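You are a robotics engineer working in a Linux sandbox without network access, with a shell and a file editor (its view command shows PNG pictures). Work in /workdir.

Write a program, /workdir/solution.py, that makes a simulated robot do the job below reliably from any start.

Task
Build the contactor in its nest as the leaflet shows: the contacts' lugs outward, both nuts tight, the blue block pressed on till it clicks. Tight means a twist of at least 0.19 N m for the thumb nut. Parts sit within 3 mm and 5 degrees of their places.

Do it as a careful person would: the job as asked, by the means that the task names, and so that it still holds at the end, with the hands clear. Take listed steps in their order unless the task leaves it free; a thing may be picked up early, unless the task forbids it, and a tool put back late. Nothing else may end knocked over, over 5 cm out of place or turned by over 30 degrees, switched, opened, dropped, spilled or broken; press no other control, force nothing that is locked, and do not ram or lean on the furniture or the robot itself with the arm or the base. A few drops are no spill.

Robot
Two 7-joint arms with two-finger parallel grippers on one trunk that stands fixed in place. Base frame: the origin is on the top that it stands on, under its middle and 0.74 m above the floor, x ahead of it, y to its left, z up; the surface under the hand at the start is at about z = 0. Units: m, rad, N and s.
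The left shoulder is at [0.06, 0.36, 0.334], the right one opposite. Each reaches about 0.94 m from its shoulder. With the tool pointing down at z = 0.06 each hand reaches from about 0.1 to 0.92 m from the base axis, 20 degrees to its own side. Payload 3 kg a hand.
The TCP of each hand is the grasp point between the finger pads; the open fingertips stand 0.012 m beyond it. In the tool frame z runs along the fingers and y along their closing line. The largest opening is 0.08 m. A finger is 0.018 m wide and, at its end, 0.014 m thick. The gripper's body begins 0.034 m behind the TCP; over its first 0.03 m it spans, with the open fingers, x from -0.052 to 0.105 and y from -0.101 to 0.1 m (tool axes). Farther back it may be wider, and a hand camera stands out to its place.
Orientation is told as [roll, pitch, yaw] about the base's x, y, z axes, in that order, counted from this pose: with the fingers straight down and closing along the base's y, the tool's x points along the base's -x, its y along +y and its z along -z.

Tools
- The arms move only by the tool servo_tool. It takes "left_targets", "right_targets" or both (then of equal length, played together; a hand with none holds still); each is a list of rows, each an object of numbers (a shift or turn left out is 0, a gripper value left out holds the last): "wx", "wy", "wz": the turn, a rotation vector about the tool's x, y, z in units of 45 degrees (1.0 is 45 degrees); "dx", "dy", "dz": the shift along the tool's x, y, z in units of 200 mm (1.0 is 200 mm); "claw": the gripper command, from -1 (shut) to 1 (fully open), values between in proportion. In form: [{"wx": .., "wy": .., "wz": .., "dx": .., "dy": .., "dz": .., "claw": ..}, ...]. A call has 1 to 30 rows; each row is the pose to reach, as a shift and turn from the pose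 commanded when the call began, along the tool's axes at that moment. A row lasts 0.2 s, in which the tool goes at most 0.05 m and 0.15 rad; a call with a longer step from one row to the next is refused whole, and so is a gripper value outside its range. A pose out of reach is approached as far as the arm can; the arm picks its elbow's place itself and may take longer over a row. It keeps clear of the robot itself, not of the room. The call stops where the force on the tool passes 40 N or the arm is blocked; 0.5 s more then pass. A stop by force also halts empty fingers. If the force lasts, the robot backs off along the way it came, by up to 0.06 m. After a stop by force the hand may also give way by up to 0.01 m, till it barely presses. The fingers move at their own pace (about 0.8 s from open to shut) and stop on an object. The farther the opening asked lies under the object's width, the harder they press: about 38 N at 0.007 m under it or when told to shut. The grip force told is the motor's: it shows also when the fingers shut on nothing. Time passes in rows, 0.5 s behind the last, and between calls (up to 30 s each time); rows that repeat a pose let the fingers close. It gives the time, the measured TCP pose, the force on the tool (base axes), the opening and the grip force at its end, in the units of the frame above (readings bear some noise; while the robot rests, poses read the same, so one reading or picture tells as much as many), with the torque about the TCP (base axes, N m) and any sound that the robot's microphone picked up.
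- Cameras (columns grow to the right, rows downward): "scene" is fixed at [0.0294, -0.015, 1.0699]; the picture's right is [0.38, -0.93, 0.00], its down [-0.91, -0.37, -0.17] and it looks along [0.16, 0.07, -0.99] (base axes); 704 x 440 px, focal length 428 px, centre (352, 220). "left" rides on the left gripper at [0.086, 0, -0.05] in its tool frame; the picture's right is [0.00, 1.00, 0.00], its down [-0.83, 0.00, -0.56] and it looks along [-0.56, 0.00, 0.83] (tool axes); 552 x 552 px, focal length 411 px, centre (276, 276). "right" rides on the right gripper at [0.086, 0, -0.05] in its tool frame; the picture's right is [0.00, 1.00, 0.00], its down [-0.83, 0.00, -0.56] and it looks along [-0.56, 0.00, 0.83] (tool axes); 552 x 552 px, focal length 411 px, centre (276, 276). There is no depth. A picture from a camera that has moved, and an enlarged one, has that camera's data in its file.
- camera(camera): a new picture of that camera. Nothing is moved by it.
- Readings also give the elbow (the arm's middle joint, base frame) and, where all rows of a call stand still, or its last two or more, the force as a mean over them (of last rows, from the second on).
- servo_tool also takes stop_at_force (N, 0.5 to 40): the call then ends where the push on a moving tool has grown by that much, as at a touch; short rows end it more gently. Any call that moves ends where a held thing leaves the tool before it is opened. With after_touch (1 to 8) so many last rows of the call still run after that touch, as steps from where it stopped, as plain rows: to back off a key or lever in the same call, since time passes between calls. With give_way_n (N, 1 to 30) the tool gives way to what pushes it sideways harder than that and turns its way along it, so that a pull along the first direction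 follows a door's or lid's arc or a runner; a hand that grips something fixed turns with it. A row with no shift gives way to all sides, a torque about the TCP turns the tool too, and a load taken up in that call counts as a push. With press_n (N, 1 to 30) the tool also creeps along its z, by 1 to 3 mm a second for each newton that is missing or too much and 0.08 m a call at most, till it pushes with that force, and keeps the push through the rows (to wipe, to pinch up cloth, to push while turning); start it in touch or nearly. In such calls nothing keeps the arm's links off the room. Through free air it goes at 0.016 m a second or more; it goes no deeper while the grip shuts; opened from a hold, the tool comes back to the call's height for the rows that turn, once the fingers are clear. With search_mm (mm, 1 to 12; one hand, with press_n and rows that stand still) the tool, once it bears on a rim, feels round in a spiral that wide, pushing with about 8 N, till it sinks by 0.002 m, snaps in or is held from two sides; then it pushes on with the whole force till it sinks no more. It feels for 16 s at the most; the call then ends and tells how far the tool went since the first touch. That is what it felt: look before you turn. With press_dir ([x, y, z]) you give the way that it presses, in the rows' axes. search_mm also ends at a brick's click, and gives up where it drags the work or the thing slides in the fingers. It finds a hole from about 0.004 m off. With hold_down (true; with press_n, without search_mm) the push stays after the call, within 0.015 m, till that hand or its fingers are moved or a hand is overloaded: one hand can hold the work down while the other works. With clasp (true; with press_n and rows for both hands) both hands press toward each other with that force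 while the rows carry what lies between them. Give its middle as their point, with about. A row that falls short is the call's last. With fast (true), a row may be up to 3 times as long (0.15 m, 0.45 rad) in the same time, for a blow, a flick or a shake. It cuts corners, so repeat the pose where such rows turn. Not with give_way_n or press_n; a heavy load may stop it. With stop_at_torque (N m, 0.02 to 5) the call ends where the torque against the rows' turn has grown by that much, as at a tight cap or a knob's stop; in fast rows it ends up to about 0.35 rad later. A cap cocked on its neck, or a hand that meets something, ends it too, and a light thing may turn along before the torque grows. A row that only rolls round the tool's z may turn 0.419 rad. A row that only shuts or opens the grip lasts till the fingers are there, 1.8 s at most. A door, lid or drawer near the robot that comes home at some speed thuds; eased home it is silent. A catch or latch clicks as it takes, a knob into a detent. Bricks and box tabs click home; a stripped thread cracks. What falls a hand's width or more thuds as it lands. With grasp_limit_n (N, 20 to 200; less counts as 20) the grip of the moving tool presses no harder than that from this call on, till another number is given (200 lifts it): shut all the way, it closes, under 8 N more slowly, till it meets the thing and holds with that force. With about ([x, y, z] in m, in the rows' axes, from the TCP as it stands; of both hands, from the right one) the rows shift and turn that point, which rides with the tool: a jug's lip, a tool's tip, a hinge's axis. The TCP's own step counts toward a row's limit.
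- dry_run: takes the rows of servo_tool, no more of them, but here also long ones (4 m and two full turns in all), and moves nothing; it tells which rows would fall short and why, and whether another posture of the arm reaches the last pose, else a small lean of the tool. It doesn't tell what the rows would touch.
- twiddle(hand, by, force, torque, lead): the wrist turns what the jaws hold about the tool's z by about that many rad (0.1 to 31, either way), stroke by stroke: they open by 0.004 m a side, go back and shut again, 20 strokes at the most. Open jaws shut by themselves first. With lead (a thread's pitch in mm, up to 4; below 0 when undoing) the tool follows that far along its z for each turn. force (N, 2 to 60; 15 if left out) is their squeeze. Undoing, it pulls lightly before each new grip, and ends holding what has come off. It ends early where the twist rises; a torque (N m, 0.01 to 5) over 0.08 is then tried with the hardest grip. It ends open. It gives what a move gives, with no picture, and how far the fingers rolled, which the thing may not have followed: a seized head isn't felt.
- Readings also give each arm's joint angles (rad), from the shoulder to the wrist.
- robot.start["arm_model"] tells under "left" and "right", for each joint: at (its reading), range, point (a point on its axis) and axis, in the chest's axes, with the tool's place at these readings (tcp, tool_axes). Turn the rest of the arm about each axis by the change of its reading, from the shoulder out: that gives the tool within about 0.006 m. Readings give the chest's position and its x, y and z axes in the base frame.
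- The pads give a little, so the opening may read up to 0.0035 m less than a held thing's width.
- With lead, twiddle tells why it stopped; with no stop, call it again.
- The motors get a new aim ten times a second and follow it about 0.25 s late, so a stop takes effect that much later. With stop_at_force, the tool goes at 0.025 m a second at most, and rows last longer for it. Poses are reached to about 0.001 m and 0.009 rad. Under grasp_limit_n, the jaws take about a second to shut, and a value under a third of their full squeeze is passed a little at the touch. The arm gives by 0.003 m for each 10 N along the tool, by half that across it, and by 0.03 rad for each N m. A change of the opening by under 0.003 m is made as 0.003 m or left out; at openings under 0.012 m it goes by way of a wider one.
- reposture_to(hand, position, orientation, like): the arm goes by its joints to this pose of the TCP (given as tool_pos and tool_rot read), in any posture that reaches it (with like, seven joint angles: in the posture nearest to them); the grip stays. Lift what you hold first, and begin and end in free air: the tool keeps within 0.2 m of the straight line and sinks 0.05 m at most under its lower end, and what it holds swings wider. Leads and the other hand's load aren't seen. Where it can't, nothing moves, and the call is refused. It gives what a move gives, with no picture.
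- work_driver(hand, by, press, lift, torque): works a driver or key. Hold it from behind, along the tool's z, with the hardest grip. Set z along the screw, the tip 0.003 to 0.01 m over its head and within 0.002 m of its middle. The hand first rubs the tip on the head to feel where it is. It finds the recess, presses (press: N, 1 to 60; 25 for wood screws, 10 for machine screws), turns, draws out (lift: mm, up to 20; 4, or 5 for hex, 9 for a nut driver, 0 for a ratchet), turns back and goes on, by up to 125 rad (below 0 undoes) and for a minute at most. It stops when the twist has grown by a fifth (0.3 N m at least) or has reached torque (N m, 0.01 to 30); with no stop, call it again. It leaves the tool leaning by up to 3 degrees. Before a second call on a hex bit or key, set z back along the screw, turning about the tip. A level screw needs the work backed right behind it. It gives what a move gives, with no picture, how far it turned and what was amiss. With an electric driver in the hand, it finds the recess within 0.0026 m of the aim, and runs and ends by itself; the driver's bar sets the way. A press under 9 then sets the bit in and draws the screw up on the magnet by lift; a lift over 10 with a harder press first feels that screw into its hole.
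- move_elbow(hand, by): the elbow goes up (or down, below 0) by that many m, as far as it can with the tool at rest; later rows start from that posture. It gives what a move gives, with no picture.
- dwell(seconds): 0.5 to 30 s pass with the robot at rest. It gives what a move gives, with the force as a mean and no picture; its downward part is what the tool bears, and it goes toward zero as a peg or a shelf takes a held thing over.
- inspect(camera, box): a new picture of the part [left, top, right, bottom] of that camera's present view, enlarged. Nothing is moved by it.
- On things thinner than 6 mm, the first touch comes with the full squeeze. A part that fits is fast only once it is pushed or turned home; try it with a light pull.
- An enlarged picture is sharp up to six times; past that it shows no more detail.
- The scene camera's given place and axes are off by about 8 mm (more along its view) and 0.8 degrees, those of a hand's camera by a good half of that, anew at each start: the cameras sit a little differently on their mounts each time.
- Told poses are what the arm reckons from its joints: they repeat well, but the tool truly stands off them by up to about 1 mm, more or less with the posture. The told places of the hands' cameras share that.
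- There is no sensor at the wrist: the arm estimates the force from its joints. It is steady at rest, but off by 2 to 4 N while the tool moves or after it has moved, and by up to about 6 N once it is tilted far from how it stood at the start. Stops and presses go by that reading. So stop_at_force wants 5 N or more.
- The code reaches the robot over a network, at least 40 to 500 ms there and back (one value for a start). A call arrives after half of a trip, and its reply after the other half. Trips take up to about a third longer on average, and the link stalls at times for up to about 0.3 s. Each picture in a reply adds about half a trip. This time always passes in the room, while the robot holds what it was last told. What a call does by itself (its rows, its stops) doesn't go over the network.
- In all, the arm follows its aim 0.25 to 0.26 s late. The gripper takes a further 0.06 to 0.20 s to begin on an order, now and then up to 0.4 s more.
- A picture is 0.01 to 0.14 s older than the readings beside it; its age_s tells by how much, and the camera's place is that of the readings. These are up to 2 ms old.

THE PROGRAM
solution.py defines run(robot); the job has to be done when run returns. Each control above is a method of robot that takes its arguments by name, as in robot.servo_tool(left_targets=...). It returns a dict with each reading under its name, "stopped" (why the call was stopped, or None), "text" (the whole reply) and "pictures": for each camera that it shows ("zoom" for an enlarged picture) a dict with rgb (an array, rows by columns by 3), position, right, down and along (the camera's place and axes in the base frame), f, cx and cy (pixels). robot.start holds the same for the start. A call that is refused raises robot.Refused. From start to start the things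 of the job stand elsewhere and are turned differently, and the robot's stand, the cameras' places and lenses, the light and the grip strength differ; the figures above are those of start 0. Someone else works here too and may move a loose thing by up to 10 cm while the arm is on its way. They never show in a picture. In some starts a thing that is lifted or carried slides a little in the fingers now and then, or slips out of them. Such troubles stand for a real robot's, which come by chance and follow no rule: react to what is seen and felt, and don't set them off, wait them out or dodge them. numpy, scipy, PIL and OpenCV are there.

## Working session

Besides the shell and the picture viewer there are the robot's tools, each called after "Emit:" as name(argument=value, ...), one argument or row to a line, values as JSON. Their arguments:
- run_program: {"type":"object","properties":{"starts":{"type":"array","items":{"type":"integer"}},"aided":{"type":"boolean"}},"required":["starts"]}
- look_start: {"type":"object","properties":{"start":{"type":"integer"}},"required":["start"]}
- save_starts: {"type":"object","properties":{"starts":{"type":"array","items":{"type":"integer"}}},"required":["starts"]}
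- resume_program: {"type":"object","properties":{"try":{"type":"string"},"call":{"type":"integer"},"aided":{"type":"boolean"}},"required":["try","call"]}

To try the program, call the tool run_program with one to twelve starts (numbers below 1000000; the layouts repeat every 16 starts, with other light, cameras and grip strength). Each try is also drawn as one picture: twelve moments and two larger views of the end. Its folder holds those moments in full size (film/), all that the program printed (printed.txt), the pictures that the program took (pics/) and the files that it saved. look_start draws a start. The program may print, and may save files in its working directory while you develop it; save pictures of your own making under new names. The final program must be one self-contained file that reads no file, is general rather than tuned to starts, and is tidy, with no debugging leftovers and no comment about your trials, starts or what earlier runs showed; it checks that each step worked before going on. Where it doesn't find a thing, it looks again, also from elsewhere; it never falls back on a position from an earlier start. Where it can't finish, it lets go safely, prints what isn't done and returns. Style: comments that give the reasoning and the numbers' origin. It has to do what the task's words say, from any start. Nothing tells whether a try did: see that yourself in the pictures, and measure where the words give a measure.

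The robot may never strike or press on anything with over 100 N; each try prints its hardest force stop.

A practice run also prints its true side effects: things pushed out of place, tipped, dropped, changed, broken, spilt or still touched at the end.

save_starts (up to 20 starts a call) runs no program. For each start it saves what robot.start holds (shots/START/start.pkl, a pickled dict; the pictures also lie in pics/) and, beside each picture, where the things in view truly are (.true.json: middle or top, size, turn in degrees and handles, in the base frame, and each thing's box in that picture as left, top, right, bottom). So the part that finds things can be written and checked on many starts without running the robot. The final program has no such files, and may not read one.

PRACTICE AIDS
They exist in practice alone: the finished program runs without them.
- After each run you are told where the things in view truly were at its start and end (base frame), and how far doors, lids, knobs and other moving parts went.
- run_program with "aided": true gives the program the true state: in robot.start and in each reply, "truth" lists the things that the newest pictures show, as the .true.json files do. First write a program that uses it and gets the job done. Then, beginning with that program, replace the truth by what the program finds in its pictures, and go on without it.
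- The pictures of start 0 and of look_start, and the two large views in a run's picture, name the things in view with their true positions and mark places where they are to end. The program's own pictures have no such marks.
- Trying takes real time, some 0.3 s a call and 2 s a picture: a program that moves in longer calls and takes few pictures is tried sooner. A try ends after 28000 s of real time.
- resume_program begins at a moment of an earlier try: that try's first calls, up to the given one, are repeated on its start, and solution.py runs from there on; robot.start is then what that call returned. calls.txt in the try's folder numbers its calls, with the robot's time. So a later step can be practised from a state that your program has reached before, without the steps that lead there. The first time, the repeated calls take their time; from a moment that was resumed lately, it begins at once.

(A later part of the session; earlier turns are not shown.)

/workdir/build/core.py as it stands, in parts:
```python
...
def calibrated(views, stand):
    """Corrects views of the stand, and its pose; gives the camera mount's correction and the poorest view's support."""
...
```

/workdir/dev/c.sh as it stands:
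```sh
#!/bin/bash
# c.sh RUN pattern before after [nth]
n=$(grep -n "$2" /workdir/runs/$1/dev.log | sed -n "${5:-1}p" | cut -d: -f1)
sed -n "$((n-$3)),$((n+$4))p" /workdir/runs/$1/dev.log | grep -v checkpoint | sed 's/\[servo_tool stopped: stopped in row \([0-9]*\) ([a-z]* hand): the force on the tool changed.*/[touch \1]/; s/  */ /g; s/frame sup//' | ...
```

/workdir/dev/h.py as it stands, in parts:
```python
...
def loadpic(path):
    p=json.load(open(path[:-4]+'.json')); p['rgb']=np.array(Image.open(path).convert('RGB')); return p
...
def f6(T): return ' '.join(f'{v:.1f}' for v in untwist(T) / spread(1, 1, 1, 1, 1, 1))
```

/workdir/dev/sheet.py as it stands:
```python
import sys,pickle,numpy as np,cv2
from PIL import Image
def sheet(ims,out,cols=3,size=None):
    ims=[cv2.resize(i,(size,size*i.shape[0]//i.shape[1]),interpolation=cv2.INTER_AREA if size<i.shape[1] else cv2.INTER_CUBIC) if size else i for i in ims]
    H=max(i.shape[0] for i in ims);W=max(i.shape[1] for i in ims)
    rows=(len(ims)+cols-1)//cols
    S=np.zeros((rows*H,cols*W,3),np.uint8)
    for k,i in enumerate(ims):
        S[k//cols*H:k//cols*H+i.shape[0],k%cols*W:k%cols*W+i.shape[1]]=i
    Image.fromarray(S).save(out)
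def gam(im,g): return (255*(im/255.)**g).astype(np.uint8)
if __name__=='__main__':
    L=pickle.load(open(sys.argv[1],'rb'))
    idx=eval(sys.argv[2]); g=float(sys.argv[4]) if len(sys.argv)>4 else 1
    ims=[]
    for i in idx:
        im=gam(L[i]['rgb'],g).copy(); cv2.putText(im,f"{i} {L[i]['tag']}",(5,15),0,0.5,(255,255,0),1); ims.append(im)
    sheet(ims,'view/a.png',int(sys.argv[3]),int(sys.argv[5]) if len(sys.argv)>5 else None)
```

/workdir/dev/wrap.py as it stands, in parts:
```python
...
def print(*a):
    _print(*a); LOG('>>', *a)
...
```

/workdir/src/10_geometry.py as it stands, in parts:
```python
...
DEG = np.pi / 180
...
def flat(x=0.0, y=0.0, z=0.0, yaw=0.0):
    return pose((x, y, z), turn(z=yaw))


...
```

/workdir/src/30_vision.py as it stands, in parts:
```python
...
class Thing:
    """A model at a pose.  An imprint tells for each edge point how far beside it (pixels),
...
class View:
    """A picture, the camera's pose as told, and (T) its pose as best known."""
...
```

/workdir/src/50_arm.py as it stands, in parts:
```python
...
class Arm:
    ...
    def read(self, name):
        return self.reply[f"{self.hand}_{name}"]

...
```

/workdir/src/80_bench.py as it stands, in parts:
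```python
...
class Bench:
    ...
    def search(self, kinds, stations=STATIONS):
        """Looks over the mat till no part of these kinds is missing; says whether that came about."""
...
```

```bash
cd /workdir && sed -n 1,260p src/90_job*
```

```text
# ---------------------------------------------------------------- planning

def hover(plan):
    """Where the hand waits over a part: the fingertips some 50 mm up, over any loose part."""
    hand = plan.part.T @ plan.grip.T
    return raised(hand, max(0.065, plan.part.top() + 0.025) - hand[2, 3])


def offer(plan):
    """Where the hand first holds a part over its target."""
    return raised(plan.target @ plan.grip.T, (25 if plan.drop is None else STEP_OF[plan.part.kind].clear) * MM)


def set_downs(relief, plan, spots):
    """The plan, completed with each of these spots that it has room for; each with its cost and the spot's number."""
    yaw = yaw_of(plan.part.T @ plan.grip.T)
    for number, spot in enumerate(spots):
        target = spot @ plan.grip.leaves
        for cost, _ in picks(relief, plan.arm, target, [plan.grip]):
            yield cost + 0.3 * abs(wrap(yaw_of(target @ plan.grip.T) - yaw)), number, plan._replace(target=target, drop=None)


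def load(kind, inside):
    return carry(inside, SHAPES[kind].points[::6])


class Planner(Bench):
    """Chooses which arm takes which part, how, and where to."""

    def __init__(self, robot):
        super().__init__(robot)
        self.failures = Counter()       # grips that went wrong, so that others are tried next
        self.shunned = []               # spots that turned out not to be bare

    def open_seats(self, step):
        seats = [self.frame.T @ flat(x * MM, y * MM, z * MM, yaw * DEG) for x, y, z, yaw in step.seats]
        taken = [part.seat[:3, 3] for part in self.placed if part.kind == step.kind]
        return [seat for seat in seats if all(norm(seat[:3, 3] - place) > 0.01 for place in taken)]

    def relief_for(self, step, others=()):
        """The bench as it will be when a step begins."""
        built = [Thing(earlier.kind, seat) for earlier in STEPS[:STEPS.index(step)] for seat in self.open_seats(earlier)]
        return Relief([*self.fixed, *built, *others])

    def handicap(self, arm, grip):
        """Changing arms costs a little; a grip that has failed, more."""
        return 0.7 * arm.parked + 1.5 * self.failures[arm, grip.T.tobytes()]

    def reaches(self, arm, part, grip, relief):
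        """Tries a grip on a part in a dry run."""
        self.clear_for(arm)
        there = relief.route(arm, arm.aim, hover(Plan(arm, part, grip)))
        return there and arm.can([*thinned(there), part.T @ grip.T])

    def workable(self, plan, relief):
        """Tries the whole of a plan in a dry run."""
        arm, grip = plan.arm, plan.grip
        self.clear_for(arm)
        there = relief.route(arm, arm.aim, hover(plan))
        over = there and relief.route(arm, hover(plan), offer(plan), load(plan.part.kind, inv(grip.T)))
        return over and arm.can([*thinned(there), plan.part.T @ grip.T, hover(plan), *thinned(over), plan.target @ grip.T])

    def choose(self, rated, relief, count=30):
        """The cheapest plan that its arm can carry out."""
        plans = cheapest(((cost + self.handicap(plan.arm, plan.grip), plan) for cost, plan in rated), count)
        for arm in dict.fromkeys(plan.arm for plan in plans):
            for plan in plans:
                if plan.arm is arm and self.workable(plan, relief):
                    return plan
        return None

    def seating_plan(self, parts):
        """A plan that takes one of these parts straight to a seat."""
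        relief, seats = self.relief(), self.open_seats(STEP_OF[parts[0].kind])
        return self.choose((pair for arm in self.arms for part in parts for pair in direct_plans(relief, arm, part, seats)),
                           relief)

    def fetch_plan(self, part, shunned=()):
        """A plan that sets a part down where it can be taken straight to its seat, or that turns a fallen one back."""
        step, relief = STEP_OF[part.kind], self.relief()
        rated = [(cost + self.handicap(arm, grip), (arm, grip)) for arm in self.arms
                 for cost, grip in picks(relief, arm, part.T, grips(part))]
        if not rated:
            return None
        others = [other for other in self.loose if other is not part]
        without, later, seats = Relief(self.fixed + others), self.relief_for(step, others), self.open_seats(step)
        spots = free_spots(without, part.kind, part.T[:3, 3], [*self.shunned, *shunned])

        @lru_cache(None)
        def worth(number, rest):
            ahead = Thing(part.kind, spots[number] @ rests(part.kind)[rest].T)
            return min((cost for arm in self.arms for cost, _ in
                        (picks(without, arm, ahead.T, grips(ahead)) if rest else direct_plans(later, arm, ahead, seats))),
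                       default=99)

        for arm, grip in cheapest(rated, 100):
            if self.reaches(arm, part, grip, relief):
                plans = ((cost + worth(number, grip.rest), plan)
                         for cost, number, plan in set_downs(without, Plan(arm, part, grip), spots))
                plan = self.choose(itertools.islice((pair for pair in plans if pair[0] < 99), 30), relief, 8)
                if plan:
                    return plan
        return None

    def unblocking_plan(self, part):
        """A plan that fetches away a neighbour which stands in the way of a good grip on a part."""
        alone = Relief([*self.fixed, part])
        neighbours = {other: Relief([other]) for other in self.loose
                      if other is not part and norm(other.T[:2, 3] - part.T[:2, 3]) < 0.3}
        rated = []
        for arm in self.arms:
            for cost, grip in picks(alone, arm, part.T, grips(part)):
                blockers = [other for other, relief in neighbours.items()
                            if relief.tightness(arm, part.T @ grip.T, grip.opening) is None]
                rated += [(cost + len(blockers), (arm, grip, blockers))] * bool(blockers)
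        # A leaning hand takes up to 0.25 m of room.
        return first(self.fetch_plan(other, [(part.T[:3, 3], 0.27)]) for arm, grip, blockers in cheapest(rated, 12)
                     if self.reaches(arm, part, grip, alone) for other in blockers)

    def hemmed_in(self, part):
        """Whether the growing contactor would take the room that a hand needs for this part."""
        step = STEP_OF[part.kind]
        if STEPS.index(step) <= 3 or norm(part.T[:2, 3] - self.frame.T[:2, 3]) > 0.22:
            return False
        later = self.relief_for(step, [part])
        return not any(any(picks(later, arm, part.T, grips(part, False))) for arm in self.arms)


# ----------------------------------------------------------------- the job

class Job(Planner):
    def __init__(self, robot):
        super().__init__(robot)
        self.plan = None        # the plan being carried out
        self.inside = None      # its part's pose in the hand's frame, while it is held
        self.imprint = None     # how its edges showed when it was taken

    # -- taking and setting down

    def approach(self, plan):
        """Brings the open fingers round a part, after a look.  Gives False where it is not as the plan took it to be."""
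        arm, part, grip = plan.arm, plan.part, plan.grip
        planned = part.T
        if not self.travel(arm, hover(plan), grip.opening):
            raise Trouble(f"no clear way to the {part.kind}")
        for _ in range(3):
            view = arm.look()
            if part.perched():
                self.register(view, [Thing(part.kind, part.T)])
            else:
                self.note(view)
                if part in self.loose and part.kind in self.fallen:
                    self.reconsider(view, part)
            hand = part.T @ grip.T
            if (part not in self.loose or norm(untwist(inv(planned) @ part.T) / spread(8, 8, 8, 8, 8, 8)) > 1
                    or self.relief().tightness(arm, hand, grip.opening) is None):
                return False
            goal = arm.corrected(arm.seen(view), hand)
            sideways = norm(goal[:2, 3] - arm.aim[:2, 3])
            arm.move([raised(goal, max(0.0, part.top() + 0.018 - hand[2, 3]))])
            if sideways < 3 * MM:
                break
        stopped = arm.feel(goal, 4 * MM)
        if stopped and arm.aim[2, 3] - goal[2, 3] > 2 * MM:
            raise Trouble(f"the fingers met something over the {part.kind}")
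        return True

    def grasp(self, plan):
        """Shuts the fingers, measures how the part lies in them, and lifts it."""
        arm, grip, kind = plan.arm, plan.grip, plan.part.kind
        arm.grip(0)
        if abs(arm.opening - grip.width + 1) > 4 or arm.opening < 1:
            raise Trouble(f"the fingers closed to {arm.opening:.1f} mm on the {kind}, not to {grip.width}")
        # The pads have squared the part up, and it still lies on the mat: the best time to measure it.
        view = arm.look()
        if plan.part.perched():
            self.register(view, [Thing(kind, plan.part.T)])
        hand = arm.seen(view)
        ground = flat(*hand[:2, 3], 0, yaw_of(hand))
        planned = plan.part.T @ grip.T
        part = Thing(kind, ground @ inv(flat(*planned[:2, 3], 0, yaw_of(planned))) @ plan.part.T)
        poses = ground @ lattice(span(6, 1), span(2, 1), 0, 0, 0, 0) @ inv(ground) @ part.T
        sureness, part.T = best_fit(view, part, poses, part.freedom(1.5, 0.25, 2), self.assembly, 0.6)
        if sureness < 0.4:
            raise Trouble(f"the {kind} is not to be seen in the fingers")
        self.inside, self.imprint = inv(hand) @ part.T, imprint_of(view, part, self.assembly)
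        self.loose.remove(plan.part)
        arm.rise(0.04, 0.015)

    def gripping(self):
        return self.inside is not None and self.plan.arm.opening > max(1.0, self.plan.grip.width - 5)

    def held(self, view):
        """Measures how the part lies in the fingers now; gives it as a thing in that view."""
        hand, others = view.arm.seen(view), self.assembly
        part = Thing(self.plan.part.kind, hand @ self.inside, self.imprint)
        if not self.gripping():
            raise Trouble(f"the {part.kind} has slipped out of the fingers")
        if self.imprint is not None and len(view.visible(part, others)) > 0.4 * len(view.visible(part, ())):
            if follow(view, part, others) < 0.35:
                self.imprint = None
                raise Trouble(f"the {part.kind} has turned in the fingers")
            self.inside = inv(hand) @ part.T
        return part

    def bring(self, plan):
        if not self.travel(plan.arm, offer(plan), load=load(plan.part.kind, self.inside)):
            raise Trouble(f"no clear way with the {plan.part.kind}")

    def let_go(self, plan):
        plan.arm.grip(release(plan.grip))
        self.inside = None
        plan.arm.rise(max(0.02, offer(plan)[2, 3] + 0.015 - plan.arm.aim[2, 3]), 0.015)

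    def set_down(self, plan):
        """Sets the held part down on the mat, by touch."""
        arm, grip, relief = plan.arm, plan.grip, self.relief()
        self.bring(plan)
        view = arm.look()
        part = self.held(view)
        self.note(view, [part])
        landed = Thing(part.kind, plan.target @ inv(grip.leaves) @ rests(part.kind)[grip.rest].T)
        unknown = evidence(view, [*self.fixed, *self.loose, part])[silhouette(view, [landed]) > 0] > 0
        if self.relief().under(carry(landed.T, part.shape.points), 4).max() > 0 or unknown.sum() > 0.1 * unknown.size:
            self.shunned.append((landed.T[:3, 3], 0.07))
            raise Trouble(f"the spot for the {part.kind} is not bare")
        hand = plan.target @ inv(self.inside)
        if relief.tightness(arm, hand, release(grip)) is None:      # no room to make up for a slide in the fingers
            hand = plan.target @ grip.T
        goal = arm.corrected(arm.seen(view), hand)
        arm.feel(raised(goal, 6 * MM), 4 * MM) or arm.feel(raised(goal, -1.5 * MM))
        self.let_go(plan)
        self.loose.append(landed)
        self.note(arm.look())

    # -- building in

    def base_of(self, plan):
        """The part that bears the plan's seat; None where the frame does."""
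        bases = [part for part in self.placed if part.kind == STEP_OF[plan.part.kind].base]
        return min(bases, key=lambda part: norm(part.T[:3, 3] - plan.target[:3, 3]), default=None)

    def seat_of(self, plan):
        base = self.base_of(plan)
        return flat(*base.T[:3, 3], yaw_of(base.T)) @ inv(base.seat) @ plan.target if base else plan.target

    def compare(self, plan):
        """Looks; gives the view, the hand's pose, and the pose that would seat its part."""
        view = plan.arm.look()
        if self.register(view, [Thing(plan.part.kind, plan.arm.seen(view) @ self.inside)]) < 0.3:
            raise Trouble("the frame is not to be seen where it stood")
        self.held(view)
        if tilt_of(self.inside) > 10 * DEG:     # the fingers would no longer fit in beside the seat
            raise Trouble(f"the {plan.part.kind} hangs askew in the fingers")
        return view, plan.arm.seen(view), self.seat_of(plan) @ inv(self.inside)

    def line_up(self, plan, heights, shift):
        """Comes down over the seat by stages, correcting at each; gives the aim that will seat the part."""
        arm = plan.arm
        for height in heights:
```

```bash
cd /workdir && sed -n 261,520p src/90_job*
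```

```text
            _, now, wanted = self.compare(plan)
            wanted = wanted @ flat(x=shift)
            goal = arm.corrected(now, wanted)
            off, askew = norm((wanted @ self.inside - now @ self.inside)[:2, 3]), norm(untwist(inv(now) @ wanted)[3:])
            if now[2, 3] - wanted[2, 3] < heights[-1] + 1.5 * MM and off < 0.75 * MM and askew < 0.7 * DEG:
                break
            across = [raised(goal, arm.aim[2, 3] - goal[2, 3])] * bool(off > 2 * MM)
            arm.move([*across, raised(goal, height)], stride=0.01, stop_at_force=2 * TOUCH)
        return goal

    def lower(self, plan, goal):
        """Goes down toward the seat by touch; gives how far the part is then seen to be over it."""
        step = STEP_OF[plan.part.kind]
        # The carrier rocks on its spring too lightly to be felt.  So a bridge first goes
        # just past its post's tip, and only goes on if the carrier is seen to have stayed put.
        rocks = step.base == "carrier"
        for height in [(step.entry - 4) * MM] * rocks + [plan.drop or -1 * MM]:
            stopped = plan.arm.feel(raised(goal, height))
            view, now, wanted = self.compare(plan)
            if rocks and support(view, self.base_of(plan), [*self.assembly, Thing(step.kind, now @ self.inside)]) < 0.45:
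                return step.entry * MM
            if stopped:
                break
        return (now @ self.inside - wanted @ self.inside)[2, 3]

    def insert(self, plan):
        """Brings the held part onto its seat, till it is there by touch and by sight."""
        arm, step = plan.arm, STEP_OF[plan.part.kind]
        over = (step.entry + 2.5) * MM
        # A nut rests on the first turn of the thread, 4.5 mm up; the block on its catch, 1 mm up.
        enough = {"nut": 7, "block": 2.5}.get(step.kind, 1.5) * MM + plan.drop
        # The camera is least sure along its own view, so later tries are shifted that way.
        for attempt, shift in enumerate((0, 0, 1, -1)):
            goal = self.line_up(plan, [over + 5 * MM] * (attempt == 0) + [over] * 4, shift * MM)
            left = self.lower(plan, goal)
            if left < enough:
                return
            arm.rise(goal[2, 3] + over - arm.aim[2, 3], 5 * MM)
        raise Trouble(f"the {step.kind} stops {left / MM:.0f} mm over its seat")

    def sitting(self, plan, heights):
        """Looks at a part that was let go at its seat.  Gives the view, and its support and pose at each of these heights."""
        view, kind = plan.arm.look(), plan.part.kind
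        self.register(view, [Thing(kind, self.seat_of(plan))])
        # Its pin or walls leave a part about 0.6 mm of play.
        freedom, found = spread(0.6, 0.6, 0.3, 0.7, 0.7, 2 * bool(PERIODS[kind])), []
        for height in heights:
            part = Thing(kind, raised(self.seat_of(plan), height * MM))
            poses = part.T @ lattice(span(1, 0.8), span(1, 0.8), 0, 0, 0, 0)
            found.append(best_fit(view, part, poses, freedom, self.assembly, 0.5, 3))
        return view, found

    def centre_on_nut(self, plan):
        """Sets the open fingers level with the nut again, and round its axis; gives its height over the seat."""
        arm = plan.arm
        for _ in range(3):
            view, found = self.sitting(plan, range(7))
            sureness, T = max(found, key=rating_of)
            if sureness > 0.5:
                hand = arm.seen(view)
                arm.move([arm.corrected(hand, flat(*T[:2, 3], T[2, 3] + plan.grip.T[2, 3], yaw_of(hand)))])
                return T[2, 3] - plan.target[2, 3]
            # The wrist turns toward the middle of its range, for a look from another side.
            arm.move([arm.aim @ flat(yaw=-0.7 * arm.side * np.sign(arm.wrists(arm.aim[None])[1][0]))])
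        raise DeadEnd("a nut is not to be seen on its stud")

    def run_down(self, plan):
        """Runs the nut down its stud with a light twist."""
        arm, off_centre, self.inside = plan.arm, abs(self.inside[0, 3]), None
        if off_centre > 1.5 * MM:
            arm.grip(plan.grip.opening)
            self.centre_on_nut(plan)
        for _ in range(10):     # the thread takes 35 rad, and a call ends after some 15
            bound = arm.screw(31, 0.08, 15)
            down = self.centre_on_nut(plan) < 2 * MM
            if bound and down:
                return
            if bound:           # it has caught askew
                arm.screw(-4, 0.3, 60)
        raise DeadEnd("a nut does not run down its stud")

    def tighten(self, plan):
        """Twists with the hardest grip till the wrist has twice felt well over the 0.19 N m asked."""
        felt = 0
        # The pads slip near 0.4 N m; a weak grip may have to do with less than 0.3.
        for torque in (0.3, 0.3, 0.3, 0.3, 0.26, 0.26, 0.26, 0.23, 0.23, 0.23):
            felt += plan.arm.screw(2, torque, 60)
            if felt == 2:
                return
            self.centre_on_nut(plan)
        raise DeadEnd("a nut does not get tight")

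    def press(self, plan):
        for force in (20, 30, None):
            if any(word in sound for sound in plan.arm.sounds for word in ("snap", "click")):
                return
            if force:
                plan.arm.push(force)
        raise Trouble("the block does not click")

    def check(self, plan):
        """Books a part that was let go, if it is seen to sit; one that hangs higher on its pin is loose again."""
        arm, kind, perched = plan.arm, plan.part.kind, []
        for roll in (0.6, -1.2, 2, None):
            (sureness, T), *higher = self.sitting(plan, (0, 3.5, 6, 9, 12))[1]
            perched.append(max(higher, key=rating_of))
            # The spring's bright wire shows its edges poorly.
            if sureness > max(0.45 if kind == "spring" else 0.55, perched[-1][0] - 0.05):
                part = Thing(kind, T)
                part.seat = plan.target
                self.placed.append(part)
                return
            if roll:
                self.travel(arm, viewpoint(plan.target[:3, 3], yaw_of(arm.aim) + roll, 0.18, -15 * DEG))
        if kind in ("nut", "block"):
            raise DeadEnd(f"the {kind} is fast, but not to be seen in its place")
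        sureness, T = max(perched, key=rating_of)
        self.loose += [Thing(kind, T)] * (sureness > 0.55)
        raise Trouble(f"the {kind} does not sit in its place")

    def build_in(self, plan):
        self.bring(plan)
        plan.arm.sounds.clear()
        self.insert(plan)
        if plan.part.kind == "nut":
            self.run_down(plan)
            self.tighten(plan)
        if plan.part.kind == "block":
            self.press(plan)
        self.let_go(plan)
        self.check(plan)

    # -- the order of work

    def carry_out(self, plan):
        self.plan = plan
        if self.approach(plan):
            self.grasp(plan)
            (self.set_down if plan.drop is None else self.build_in)(plan)
        else:
            self.failures[plan.arm, plan.grip.T.tobytes()] += 0.3
        self.plan = None

    def put_back(self):
        """Sets the held part down on the nearest free spot."""
        arm, kind, relief = self.plan.arm, self.plan.part.kind, self.relief()
        spots = free_spots(relief, kind, arm.aim[:3, 3], self.shunned)
        for plan in cheapest((cost, plan) for cost, _, plan in itertools.islice(set_downs(relief, self.plan, spots), 60)):
            way = relief.route(arm, arm.aim, offer(plan), load(kind, self.inside))
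            if way and arm.can([*thinned(way), plan.target @ plan.grip.T]):
                return self.set_down(plan)
        raise Trouble(f"there is no spot to set the {kind} down")

    def back_off(self):
        """Takes the hand up clear after a setback; fingers that hold nothing open first."""
        arm = self.plan.arm
        if not self.gripping():
            self.inside = None
            arm.grip(max(arm.opening, release(self.plan.grip)))
        over_frame = norm(arm.aim[:2, 3] - self.frame.T[:2, 3]) < 0.1
        arm.rise(max(0.0, (0.17 if over_frame else 0.07) - arm.aim[2, 3]), 0.01)

    def recover(self):
        """Frees the hand after a setback, and finds the part again."""
        plan, arm = self.plan, self.plan.arm
        self.failures[arm, plan.grip.T.tobytes()] += 1
        self.back_off()
        if self.gripping():
            self.put_back()
        else:
            self.fallen.add(plan.part.kind)
            self.loose = [part for part in self.loose if part is not plan.part or part.perched()]
            self.note(arm.look())
            self.search([plan.part.kind], [(max(arm.aim[0, 3], 0.16), arm.aim[1, 3], 0.35), *STATIONS])
        self.plan = None

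    def next_plan(self, step):
        """The next thing to do toward a step: to build a part in, to fetch one nearer, or to make room."""
        for arm in self.arms:
            if abs(arm.read("joint angles")[2]) > 1.3:      # the elbow has drifted aside
                self.park(arm)
        if not self.placed:
            plan = first(self.fetch_plan(part) for part in self.loose if self.hemmed_in(part))
            if plan:
                return plan
        if not any(part.kind == step.kind for part in self.loose):
            self.fallen.add(step.kind)
            self.search([step.kind])
        parts = [part for part in self.loose if part.kind == step.kind]
        if not parts:
            raise Trouble(f"no {step.kind} is to be seen on the mat")
        parts = [part for part in parts if part.perched()] or parts
        plan = self.seating_plan(parts) or first(map(self.fetch_plan, parts)) or first(map(self.unblocking_plan, parts))
        if not plan:
            raise Trouble(f"no {step.kind} can be taken from where it lies")
        return plan

    def add_part(self, step):
        """Works till one more part of this step sits."""
        count, setbacks = len(self.placed), 0
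        for _ in range(40):
            try:
                self.recover() if self.plan else self.carry_out(self.next_plan(step))
            except DeadEnd:
                raise
            except Trouble as trouble:
                print("Setback:", trouble)
                setbacks += 1
            if len(self.placed) > count:
                return
            if setbacks > 7:
                break
        raise Trouble(f"no further {step.kind} could be built in")

    def work(self):
        if not self.frame:
            self.take_stock()
        for step in STEPS:
            while self.open_seats(step):
                self.add_part(step)

    def withdraw(self):
        """Leaves nothing in the fingers, and takes both hands clear."""
        if self.plan:
            with suppress(Trouble):
                self.back_off()
                if self.gripping():
                    self.put_back()
        if self.gripping():     # it found no free spot: the part is lowered till it rests, where the hand is
            with suppress(Trouble):
                self.plan.arm.feel(raised(self.plan.arm.aim, -self.plan.arm.aim[2, 3]), 5 * MM)
                self.plan.arm.grip(release(self.plan.grip))
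        for arm in self.arms:
            with suppress(Trouble):
                self.park(arm)


def run(robot):
    job = Job(robot)
    try:
        job.work()
        print("The contactor is built.")
    except Trouble as trouble:
        print(f"Not finished: {trouble}.  Not built in:", ", ".join(f"{n} x {kind}" for kind, n in job.wanted().items()))
    job.withdraw()
```

```bash
cd /workdir && ls runs/027_start15 runs/027_start15/pics | head -80; cat runs/027_start15/dev.log; tail -25 runs/027_start15/calls.txt | cut -c1-200; nproc; free -g
```

```text
runs/027_start15:
calls.txt
dev.log
film
film.png
pics
printed.txt
solution.py

runs/027_start15/pics:
000_left.json
000_left.png
000_right.json
000_right.png
000_scene.json
000_scene.png
009_zoom.json
009_zoom.png
010_zoom.json
010_zoom.png
011_zoom.json
011_zoom.png
012_zoom.json
012_zoom.png
016_zoom.json
016_zoom.png
017_zoom.json
017_zoom.png
018_zoom.json
018_zoom.png
019_zoom.json
019_zoom.png
028_zoom.json
028_zoom.png
029_zoom.json
029_zoom.png
030_zoom.json
030_zoom.png
031_zoom.json
031_zoom.png
035_zoom.json
035_zoom.png
036_zoom.json
036_zoom.png
037_zoom.json
037_zoom.png
039_zoom.json
039_zoom.png
044_right.json
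044_right.png
049_right.json
049_right.png
054_right.json
054_right.png
059_right.json
059_right.png
070_left.json
070_left.png
074_left.json
074_left.png
077_left.json
077_left.png
081_left.json
081_left.png
  21    short 1.2 0.5 -1.4 0.2 0.1 0.1 at (321,-150,460) -180d tilt 34 [0.103, -0.389, 0.318, 2.101, 0.346, 1.967, 0.405]
  22    short 1.2 0.5 -1.4 0.2 0.1 0.1 at (321,-150,460) -180d tilt 34 [0.103, -0.389, 0.318, 2.101, 0.346, 1.967, 0.405]
  34    short 2.9 1.2 -0.6 -0.1 -0.0 0.1 at (204,134,262) 162d [-0.29, -0.414, 1.517, 2.255, 0.508, 0.972, 1.225]
  35    short 2.8 1.2 -0.6 -0.1 -0.0 0.1 at (204,134,262) 162d [-0.29, -0.414, 1.517, 2.255, 0.506, 0.972, 1.225]
  38    short 2.0 -1.6 0.2 -0.1 -0.2 0.1 at (263,55,205) -128d [-0.091, -0.15, 1.218, 2.496, 0.218, 0.712, 0.04]
  39    short 2.0 -1.6 0.2 -0.1 -0.2 0.1 at (263,55,205) -128d [-0.091, -0.15, 1.218, 2.496, 0.218, 0.712, 0.04]
  42    short -1.5 -1.7 -0.8 0.2 -0.2 0.2 at (368,30,262) -47d [0.021, -0.099, 0.876, 2.339, 0.096, 0.866, -1.482]
  43    short -1.5 -1.7 -0.8 0.2 -0.2 0.2 at (368,30,262) -47d [0.021, -0.099, 0.876, 2.339, 0.096, 0.867, -1.482]
  46    short -1.9 1.2 -0.6 0.1 -0.1 0.3 at (351,136,204) 33d [0.124, 0.405, 0.956, 2.091, -0.44, 0.857, -2.374]
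  47    short -1.9 1.2 -0.6 0.1 -0.1 0.3 at (351,136,204) 33d [0.124, 0.405, 0.956, 2.091, -0.44, 0.857, -2.374]
  48 gauge right -1.7 -2.0 -2.6 0.0 -0.3 -0.1 frame 299.8 101.0 -0.1 0.0 -0.0 89.8 nest 0.0 0.1 -0.0 -0.0 0.0 -0.0
  54    short -0.2 -1.6 -0.8 0.1 0.3 -0.3 at (215,48,262) -148d [0.117, -0.913, 0.986, 2.73, 0.792, 1.171, 1.056]
  55    short -0.2 -1.6 -0.8 0.1 0.3 -0.3 at (215,48,262) -148d [0.117, -0.913, 0.986, 2.73, 0.792, 1.171, 1.056]
41 59.1 s dry_run
42 63.4 s servo_tool
43 65.3 s servo_tool
44 65.6 s camera
45 66.3 s dry_run
46 70.7 s servo_tool
47 72.7 s servo_tool
48 73.1 s camera
49 75.9 s dry_run
50 82.9 s servo_tool
51 84.8 s servo_tool
52 87.4 s reposture_to
53 87.9 s dry_run
54 93.8 s servo_tool
55 95.7 s servo_tool
56 96.2 s camera
57 96.8 s dry_run
58 100.7 s servo_tool
59 101.1 s camera
60 101.7 s dry_run
61 106.0 s servo_tool
62 106.4 s camera
63 107.0 s dry_run
64 111.3 s servo_tool
65 111.7 s camera
2
               total        used        free      shared  buff/cache   available
Mem:               3           0           3           0           0           3
Swap:              0           0           0
```

```bash
cd /workdir && cat > dev/t_hang.py <<'E'
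exec(open('/workdir/dev/h.py').read())
import resource
def rss(): return resource.getrusage(resource.RUSAGE_SELF).ru_maxrss/1024
print('loaded',rss())
R='runs/027_start15/pics/'
views=[View(loadpic(R+f'{n}_left.png')) for n in ('070','074','077','081')]
stand=Thing('stand',flat(.2998,.101,0,89.8*DEG))
t=time.time()
m,s=calibrated(views,stand)
print(f6(m),s,time.time()-t,rss())
E
python3 dev/t_hang.py; free -m; cat /sys/fs/cgroup/memory.max /sys/fs/cgroup/memory.events /sys/fs/cgroup/memory.peak 2>/dev/null; dmesg 2>/dev/null | tail -5
```

```text
loaded 95.8984375
3.2 1.6 3.8 -0.1 0.2 -0.2 0.7512778639793396 1.222522258758545 217.7578125
               total        used        free      shared  buff/cache   available
Mem:            3984         407        3315          13         496        3577
Swap:              0           0           0
```

```bash
cd /workdir && grep -v short runs/027_start2/dev.log | tail -32 | cut -c1-260; for s in 0 10 11 7 13 4 6 9 12 14; do echo "== $s"; grep -n "Setback\|BUILT\|END" runs/027_start$s/dev.log | cut -c1-150; done
```

```text
  80 PICK coil left (418,327,-0) 72d w 42 hand (412,329,34) 162d -> (0,0,12) -90d drop 0.0 rest 0 0
  83    gone coil (418,327,-0) 72d pic 30
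  83    new coil (439,389,0) 71d rest 0 pic 30
  83 checkpoint cpu 29
  84 PICK coil left (439,389,0) 71d w 42 hand (434,391,34) 161d -> (0,0,12) -90d drop 0.0 rest 0 0
  87    gone coil (439,389,0) 71d pic 31
  87    new coil (444,404,0) 71d rest 0 pic 31
  87 checkpoint cpu 30
  88 PICK coil left (444,404,0) 71d w 42 hand (446,409,34) 71d -> (0,0,12) 0d drop 0.0 rest 0 0
  95    took 0.3 0.3 0.1 -0.0 0.1 0.2 z 0.1 sup 0.87 open 41.7 pic 33
  99    held 0.4 0.4 0.2 -0.0 0.2 0.3 sup 0.75 open 41.7 pic 34
  99       off -1.0 -0.1 47.3 -0.2 0.2 0.2 frame sup 0.81 F [1.4, -0.2, -0.4]
 101    held 0.5 0.3 0.2 -0.0 0.3 0.3 sup 0.71 open 41.7 pic 35
 101       off 0.1 0.1 41.6 -0.2 0.2 0.1 frame sup 0.83 F [1.5, -1.0, -0.2]
 103    held 0.5 0.3 0.2 -0.1 0.5 0.3 sup 0.73 open 41.7 pic 36
 103       off -0.0 0.1 36.3 -0.2 0.4 0.1 frame sup 0.78 F [0.7, 0.0, -1.0]
 104    [servo_tool stopped: stopped in row 19 (left hand): the held thing left the tool; the commanded pose is now the]
 105 >> Setback: the coil has slipped out of the fingers
 105 RECOVER at (300,55,54) 90d gripping False
 108    gone bridge (343,-218,-0) 96d pic 38
 108    new bridge (344,-218,-0) 97d rest 0 pic 38
 108 >>   File "solution.py", line 1937, in add_part
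    self.recover() if self.plan else self.carry_out(self.next_plan(step))
  File "solution.py", line 1908, in recover
    self.search([plan.part.kind], [(max(arm.aim[0, 3], 0.16), arm.aim[1, 3], 0.35), *STATIONS])
  File "solution.py", line 1434, in search
    view = next(looks, None)
  File "solution.py", line 1347, in survey
    arm = self.arms[y < 0]
TypeError: list indices must be integers or slices, not numpy.bool

 108 END real 219 cpu 33
== 0
272: 463 >> Setback: no clear way with the contact
490: 783 >> BUILT
494: 788 END real 1472 cpu 131
== 10
400: 657 >> Setback: no clear way with the block
422: 695 >> BUILT
423: 699 END real 1203 cpu 107
== 11
233: 411 >> Setback: the left arm stopped on its way: it fell short
471: 764 >> BUILT
475: 769 END real 1412 cpu 134
== 7
31: 102 >> Setback: the left arm stopped on its way: stopped in row 11 (left hand): the held thing left the tool; the commanded pose is now the measur
79: 187 >> Setback: the spot for the carrier is not bare
84: 192 >> Setback: the right arm stopped on its way: stopped in row 14 (right hand): the held thing left the tool; the commanded pose is now the meas
454: 729 >> BUILT
458: 734 END real 1347 cpu 119
== 13
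214: 385 >> Setback: the spot for the contact is not bare
313: 546 >> Setback: the left arm stopped on its way: stopped in row 4 (left hand): the held thing left the tool; the commanded pose is now the measur
326: 550 END real 606 cpu 77
== 4
103: 221 >> Setback: the right arm stopped on its way: stopped in row 4 (right hand): the held thing left the tool; the commanded pose is now the meas
166: 325 >> Setback: the left arm stopped on its way: stopped in row 4 (left hand): the held thing left the tool; the commanded pose is now the measur
175: 340 >> Setback: the left arm stopped on its way: stopped in row 4 (left hand): the held thing left the tool; the commanded pose is now the measur
464: 764 >> Setback: the left arm stopped on its way: stopped in row 5 (left hand): the held thing left the tool; the commanded pose is now the measur
596: 938 >> BUILT
600: 943 END real 1555 cpu 159
== 6
168: 338 >> Setback: the left arm stopped on its way: stopped in row 5 (left hand): the held thing left the tool; the commanded pose is now the measur
177: 352 >> Setback: the left arm stopped on its way: stopped in row 8 (left hand): the held thing left the tool; the commanded pose is now the measur
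200: 389 >> Setback: the right arm stopped on its way: stopped in row 4 (right hand): the held thing left the tool; the commanded pose is now the meas
343: 630 >> Setback: the right arm stopped on its way: stopped in row 7 (right hand): the held thing left the tool; the commanded pose is now the meas
479: 818 >> BUILT
483: 823 END real 1410 cpu 129
== 9
436: 674 >> BUILT
440: 679 END real 1263 cpu 108
== 12
300: 489 >> Setback: the right arm stopped on its way: stopped in row 6 (right hand): the held thing left the tool; the commanded pose is now the meas
312: 492 END real 594 cpu 71
== 14
163: 298 >> Setback: the fingers met something over the rail
175: 301 END real 467 cpu 73
```

```bash
cd /workdir && cat > dev/t_slips.py <<'E'
import glob,re,math,sys
for f in sorted(glob.glob('runs/0[12]*_start*/dev.log')):
    L=open(f).read().splitlines(); fr=None; pick=None; n=0
    for i,l in enumerate(L):
        m=re.search(r'gauge \w+ .* frame (\S+) (\S+)',l)
        if m: fr=(float(m[1]),float(m[2]))
        if ' PICK ' in l: pick=l
        if ' took ' in l: took=int(l.split()[0]); n+=1
        if 'left the tool' in l and 'stopped:' in l:
            r=next((x for x in L[i:i+6] if 'RECOVER' in x),'')
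            m=re.search(r'\((-?\d+),(-?\d+),(-?\d+)\)',r)
            d=math.hypot(int(m[1])-fr[0],int(m[2])-fr[1]) if m and fr else -1
            print(f[5:16],pick.split()[2],'MAT' if 'MAT' in pick else 'seat','calls after took',int(l.split()[0])-took,re.search(r'row \d+',l)[0],'dist %.0f'%d,'z',m and m[3])
E
python3 dev/t_slips.py; ls runs | wc -l
```

```text
020_start14 bridge MAT calls after took 3 row 3 dist -1 z None
020_start4/ contact MAT calls after took 1 row 4 dist -1 z None
020_start5/ bridge MAT calls after took 1 row 4 dist -1 z None
023_start4/ nut MAT calls after took 1 row 4 dist 380 z 56
024_start14 rail MAT calls after took 2 row 4 dist 275 z 68
024_start14 bridge seat calls after took 3 row 5 dist 167 z 154
024_start5/ contact MAT calls after took 6 row 3 dist -1 z None
024_start5/ chute MAT calls after took 3 row 9 dist 354 z 65
024_start6/ carrier MAT calls after took 3 row 5 dist 201 z 54
024_start6/ carrier MAT calls after took 2 row 4 dist 201 z 56
024_start6/ bridge MAT calls after took 3 row 12 dist 202 z 91
024_start7/ nut seat calls after took 1 row 4 dist 153 z 58
027_start12 bridge seat calls after took 4 row 6 dist 111 z 154
027_start13 bridge seat calls after took 2 row 4 dist 218 z 58
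027_start2/ contact MAT calls after took 4 row 5 dist 233 z 65
027_start2/ coil seat calls after took 9 row 19 dist 7 z 54
027_start4/ rail seat calls after took 1 row 4 dist 221 z 66
027_start4/ contact MAT calls after took 1 row 4 dist 250 z 67
027_start4/ contact MAT calls after took 1 row 4 dist 274 z 55
027_start4/ nut seat calls after took 3 row 5 dist 275 z 159
027_start6/ contact seat calls after took 4 row 5 dist 246 z 161
027_start6/ contact seat calls after took 3 row 8 dist 234 z 162
027_start6/ contact seat calls after took 1 row 4 dist 259 z 63
027_start6/ bridge seat calls after took 3 row 7 dist 61 z 155
027_start7/ contact MAT calls after took 3 row 11 dist 259 z 58
027_start7/ carrier MAT calls after took 12 row 14 dist 193 z 53
57
```

```bash
cd /workdir && dev/c.sh 027_start0 "no clear way" 8 14; dev/c.sh 027_start10 "no clear way" 8 14; dev/c.sh 027_start11 "it fell short" 8 14;
```

```text
 455 short 2.0 0.2 0.5 -0.0 -0.3 -0.0 at (234,-110,35) 60d [1.089, 0.199, -0.012, 2.953, 0.393, -0.009, -3.498]
 457 short 1.6 0.1 1.1 0.1 -0.4 0.2 at (234,-112,36) 59d [1.002, 0.192, 0.024, 2.964, 0.239, -0.007, -3.389]
 458 short 1.7 0.0 1.1 0.1 -0.4 0.1 at (234,-111,36) 59d [0.998, 0.19, 0.026, 2.964, 0.239, -0.007, -3.391]
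 459 short 1.5 0.3 1.0 0.1 -0.3 0.1 at (234,-112,23) 59d [0.955, 0.257, 0.066, 2.946, 0.234, -0.056, -3.389]
 460 short 1.5 0.3 1.0 -0.0 -0.3 0.1 at (234,-111,23) 59d [0.953, 0.257, 0.068, 2.948, 0.232, -0.056, -3.389]
 461 took 1.5 -0.6 -0.1 -0.2 -0.2 1.1 z 0.4 sup 0.85 open 2.1 pic 139
 462 short 1.5 0.4 0.8 0.1 -0.3 0.3 at (234,-111,63) 59d [1.04, 0.054, -0.063, 2.995, 0.068, 0.099, -3.264]
 463 short 1.5 0.3 0.7 -0.0 -0.4 0.1 at (234,-111,63) 59d [1.04, 0.054, -0.061, 2.995, 0.068, 0.098, -3.266]
 463 >> Setback: no clear way with the contact
 463 RECOVER at (233,-113,62) 59d gripping True
 464 short 1.5 0.5 0.7 -0.0 -0.3 0.3 at (234,-111,71) 59d [1.042, 0.014, -0.075, 3.002, 0.031, 0.133, -3.239]
 465 short 1.5 0.5 0.7 -0.0 -0.3 0.3 at (234,-111,71) 59d [1.042, 0.014, -0.075, 3.002, 0.031, 0.133, -3.239]
 469 held 1.4 -0.6 0.0 -0.2 -0.3 1.2 sup 0.91 open 2.1 pic 140
 470 short 1.9 0.3 1.2 -0.0 -0.5 -0.0 at (212,-48,29) 59d [1.105, 0.267, 0.017, 2.843, 0.038, 0.028, -3.089]
 471 [touch 5]
 475 PICK contact right (200,-39,0) 59d w 2.9 hand (214,-47,24) 59d -> (30,30,76) 180d drop 0.001 rest 0 0
 482 took 0.0 -0.7 -0.3 -0.2 -0.3 0.9 z 0.4 sup 0.85 open 2.1 pic 143
 486 held 0.3 -0.6 -0.1 -0.2 -0.3 1.0 sup 0.51 open 2.1 pic 144
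 486 off -3.6 0.3 27.6 -0.1 -0.2 1.6  0.67 F [0.8, -1.1, -1.4]
 488 held 0.6 -0.6 0.1 -0.1 -0.2 1.1 sup 0.64 open 2.1 pic 145
 488 off -0.1 -0.0 19.1 -0.5 -0.2 -0.0  0.75 F [2.2, -0.5, 0.9]
 490 held 0.7 -0.6 0.1 -0.1 -0.2 1.1 sup 0.64 open 2.1 pic 146

 638 [dry] row 6, 7, 11 (row 6: the arm would meet the other arm; short by 0.009 m and 0.035 rad; another 
 639 [dry] row 6, 7 (row 6: the arm would meet the other arm; short by 0.009 m and 0.035 rad; another post
 641 PICK block left (227,-355,-0) 153d w 32 hand (229,-356,26) -27d tilt 15 -> MAT (280,-320,0) -150d drop None rest 0 0
 645 PICK block left (229,-353,-0) 143d w 32 hand (229,-353,24) -37d -> (-0,0,108) 180d drop 0.0 rest 0 0
 654 took -0.9 -0.3 1.2 0.1 -0.0 -0.4 z 0.3 sup 0.65 open 31.3 pic 190
 657 [dry] row 1 (row 1: the arm would meet the other arm; short by 0.032 m and 0.0 rad; another posture o
 657 >> Setback: no clear way with the block
 657 RECOVER at (227,-354,63) -37d gripping True
 663 held -0.9 -0.4 1.2 0.1 0.0 -0.4 sup 0.86 open 31.3 pic 191
 665 short 1.1 -0.2 2.6 -0.1 -0.0 0.1 at (299,-303,23) -29d [0.7, 1.072, 0.668, 1.464, -0.78, 0.883, -2.032]
 670 PICK block left (299,-302,-0) 151d w 32 hand (299,-302,24) 151d -> (-0,0,108) 0d drop 0.0 rest 0 0
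 678 took 0.4 -0.7 0.2 0.4 0.2 0.6 z 0.3 sup 0.62 open 31.3 pic 194
 683 held 0.3 -0.7 0.1 0.4 0.3 0.6 sup 0.71 open 31.3 pic 195
 683 off 1.1 -1.3 23.7 0.3 0.0 1.1  0.69 F [0.1, 2.8, -0.6]
 685 held 0.3 -0.7 0.1 0.5 0.3 0.6 sup 0.71 open 31.3 pic 196
 685 off -0.1 -0.3 14.3 -0.3 0.4 0.2  0.85 F [0.6, 2.1, -0.3]
 687 held 0.3 -0.7 0.1 0.5 0.3 0.6 sup 0.70 open 31.3 pic 197
 687 off 0.2 -0.1 9.4 0.6 -0.2 0.2  0.86 F [-0.4, 1.8, -0.2]
 688 [touch 7]
 689 held 0.3 -0.7 0.1 0.5 0.4 0.5 sup 0.71 open 31.3 pic 198

 402 held -0.8 0.3 -0.1 0.4 -0.1 -0.4 sup 0.74 open 2.2 pic 116
 402 off -0.4 -0.1 1.7 0.3 -0.1 0.2  0.73 F [0.0, 0.3, 0.6]
 402 left 1.7
 405 SITS contact 0.3 -0.6 0.3 0.3 -0.3 0.1 sup 0.87 0.65 0.44 0.44 0.43 pic 117
 407 PICK contact left (112,35,0) -104d w 20.8 hand (98,38,15) 166d -> MAT (120,-120,0) -90d drop None rest 0 0
 411 [reach] r as the arm can: row 1 (row 1: the arm would meet the robot's body; short by 0.027 m and 0.0 rad)
 411 short 3.0 -0.6 26.4 -0.1 0.3 -0.5 at (99,38,64) 166d [-0.73, -0.143, 2.358, 2.906, 0.623, 0.166, 0.771]
 411 >> Setback: the left arm stopped on its way: it fell short
 411 RECOVER at (99,38,64) 166d gripping False
 415 new contact (116,33,0) -103d rest 0 pic 119
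 417 short -2.4 0.0 -2.2 -0.1 -0.1 -0.2 at (402,380,678) 180d [-1.497, 0.911, 2.515, 1.524, -0.67, 2.304, 0.735]
 418 short -2.5 0.1 -2.2 -0.1 -0.1 -0.2 at (402,380,678) 180d [-1.497, 0.909, 2.515, 1.524, -0.67, 2.304, 0.735]
 421 PICK contact right (341,-74,0) -179d w 2.9 hand (345,-57,27) -179d tilt 30 -> MAT (340,-160,0) 180d drop None rest 0 0
 423 short -3.6 2.0 0.5 0.1 0.3 -0.4 at (348,-59,64) -180d tilt 30 [0.248, 0.391, 0.435, 2.377, 0.208, 0.833, 0.51]
 424 short -3.7 1.9 0.5 0.1 0.3 -0.4 at (349,-59,64) -180d tilt 30 [0.248, 0.391, 0.435, 2.377, 0.208, 0.833, 0.51]
 425 reconsider contact rest 0 pic 120
 426 short -4.4 2.3 0.6 0.1 0.2 -0.4 at (345,-56,35) -180d tilt 30 [0.271, 0.469, 0.417, 2.365, 0.187, 0.766, 0.517]
 427 short -4.1 2.1 0.0 0.1 0.3 -0.4 at (345,-56,35) -180d tilt 30 [0.271, 0.469, 0.417, 2.367, 0.188, 0.764, 0.518]
 428 reconsider contact rest 0 pic 121
 429 short -4.0 2.1 0.5 0.1 0.3 -0.4 at (345,-56,36) -180d tilt 30 [0.271, 0.466, 0.419, 2.367, 0.188, 0.768, 0.518]
 430 short -4.1 2.1 0.4 0.1 0.3 -0.4 at (345,-56,36) -180d tilt 30 [0.271, 0.466, 0.419, 2.367, 0.188, 0.768, 0.518]
```

```bash
cd /workdir && sed -n 338,375p runs/027_start6/dev.log | grep -v "short\|checkpoint" | cut -c1-170; grep -v "short" runs/027_start12/dev.log | tail -22 | head -12 | cut -c1-170; grep gauge runs/027_start12/dev.log runs/027_start6/dev.log
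```

```text
 620 PICK bridge right (400,-120,0) 89d w 45.8 hand (400,-120,17) -91d -> (30,-0,83) -0d drop 0.0045000000000000005 rest 0 0
 627    took -0.4 -0.3 -0.1 0.2 0.2 -0.4 z 0.7 sup 0.81 open 45.5 pic 176
 630    [servo_tool stopped: stopped in row 7 (right hand): the held thing left the tool; the commanded pose is now the]
 630    [sound] heard thud
 630 >> Setback: the right arm stopped on its way: stopped in row 7 (right hand): the held thing left the tool; the commanded pose is now the measured one
 630 RECOVER at (348,-40,155) -90d gripping False
 633    new bridge (389,-106,0) 27d rest 0 pic 177
 635 PICK bridge right (389,-106,0) 27d w 15.8 hand (395,-118,18) -63d -> MAT (380,-160,0) 60d drop None rest 0 0
 638    reconsider bridge rest 0 pic 178
 642    took -0.5 -0.3 0.4 0.1 -0.2 -0.0 z 0.4 sup 0.75 open 14.9 pic 179
 646    held -0.4 -0.3 0.5 0.1 0.1 -0.0 sup 0.53 open 14.9 pic 180
 648    [servo_tool stopped: stopped in row 5 (right hand): the force on the tool changed by as much as was asked; the ]
 656 PICK bridge left (380,-160,0) 60d w 45.8 hand (380,-160,17) 60d -> (30,-0,83) -0d drop 0.0045000000000000005 rest 0 0
 660    reconsider bridge rest 0 pic 182
 664    took -0.3 0.3 0.4 0.1 -0.2 -0.3 z 0.6 sup 0.80 open 45.2 pic 183
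 668    held -0.5 0.3 0.3 0.1 -0.4 -0.3 sup 0.88 open 44.9 pic 184
 668       off -2.3 -0.2 25.0 0.2 -0.6 -0.2 frame sup 0.72 F [-0.3, 0.7, -0.2]
 670    held -0.5 0.3 0.3 0.1 -0.3 -0.3 sup 0.77 open 44.9 pic 185
 670       off 0.8 -0.2 18.8 0.1 0.1 -0.2 frame sup 0.71 F [-0.1, -0.8, -0.4]
 672    held -0.4 0.3 0.3 0.1 -0.3 -0.3 sup 0.88 open 44.9 pic 186
 672       off -0.2 -0.9 13.6 0.1 0.2 -0.3 frame sup 0.72 F [0.1, -0.7, 0.0]
 674    held -0.3 0.3 0.4 0.1 -0.3 -0.3 sup 0.86 open 44.9 pic 187
 674       off -0.3 0.6 13.6 0.1 0.3 0.1 frame sup 0.73 F [1.3, 0.5, 0.4]
 676    held -0.4 0.3 0.4 0.1 -0.3 -0.3 sup 0.86 open 44.9 pic 188
 676       off -0.6 -0.6 7.0 0.1 -0.5 0.2 frame sup 0.62 F [0.7, -2.2, -0.2]
 678    held -0.4 0.4 0.4 0.1 -0.3 -0.3 sup 0.85 open 44.9 pic 189
 678       off -0.8 -0.5 4.1 0.2 -0.5 0.2 frame sup 0.66 F [0.7, -2.3, 0.1]
 678    left 4.1
 681    SITS bridge 0.4 0.1 0.4 0.4 0.1 -0.6 sup 0.88 0.73 0.42 0.40 0.54 pic 190
 682 PICK chute left (405,210,0) 19d w 49.9 hand (405,210,34) 19d -> (-0,-0,76) 0d drop 0.0 rest 0 0
 689    took -0.1 0.3 0.5 -0.1 -0.0 -0.0 z 1.0 sup 0.92 open 49.5 pic 192
 693    held 0.0 0.3 0.5 -0.1 0.1 -0.1 sup 0.85 open 49.5 pic 193
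 468    held 1.9 -0.3 1.5 -1.1 1.2 -0.3 sup 0.54 open 2.2 pic 134
 468       off -0.2 -0.1 2.0 0.2 0.4 -0.2 frame sup 0.69 F [0.0, 0.1, 1.8]
 468    left 2.0
 471    SITS contact -0.7 0.2 0.3 0.5 0.1 -0.1 sup 0.83 0.65 0.49 0.54 0.53 pic 135
 471 checkpoint cpu 70
 475 PICK bridge right (180,58,0) 61d w 45.8 hand (180,58,17) -119d -> (-30,0,83) 0d drop 0.001 rest 0 0
 485    took -1.5 0.2 -1.1 0.1 0.4 0.0 z -0.4 sup 0.78 open 45.5 pic 137
 489    [servo_tool stopped: stopped in row 6 (right hand): the held thing left the tool; the commanded pose is now the]
 489    [sound] heard thud
 489 >> Setback: the right arm stopped on its way: stopped in row 6 (right hand): the held thing left the tool; the commanded pose is now the measured one
 489 RECOVER at (216,74,154) -111d gripping False
 492 >>   File "solution.py", line 1937, in add_part
runs/027_start12/dev.log:  48 gauge right 2.1 1.1 3.3 -0.0 0.3 0.1 frame 299.5 149.7 0.1 -0.0 -0.0 89.8 nest -0.0 0.1 -0.0 0.0 0.0 -0.1
runs/027_start12/dev.log:  68 gauge left 2.6 1.9 1.9 0.1 0.3 -0.1 frame 299.4 147.4 0.1 -0.0 -0.0 89.9 nest -0.2 -0.1 0.0 0.0 -0.0 0.0
runs/027_start6/dev.log:  43 gauge right -0.9 -5.1 -0.6 -0.2 -0.2 0.0 frame 299.2 -0.6 -0.0 0.0 -0.0 90.2 nest -0.0 0.1 -0.0 -0.0 0.0 -0.1
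runs/027_start6/dev.log:  63 gauge left -1.2 1.1 -8.5 0.1 0.0 0.0 frame 301.2 -1.1 -0.0 0.0 -0.0 90.0 nest -0.0 0.1 -0.0 0.0 0.0 -0.0
```

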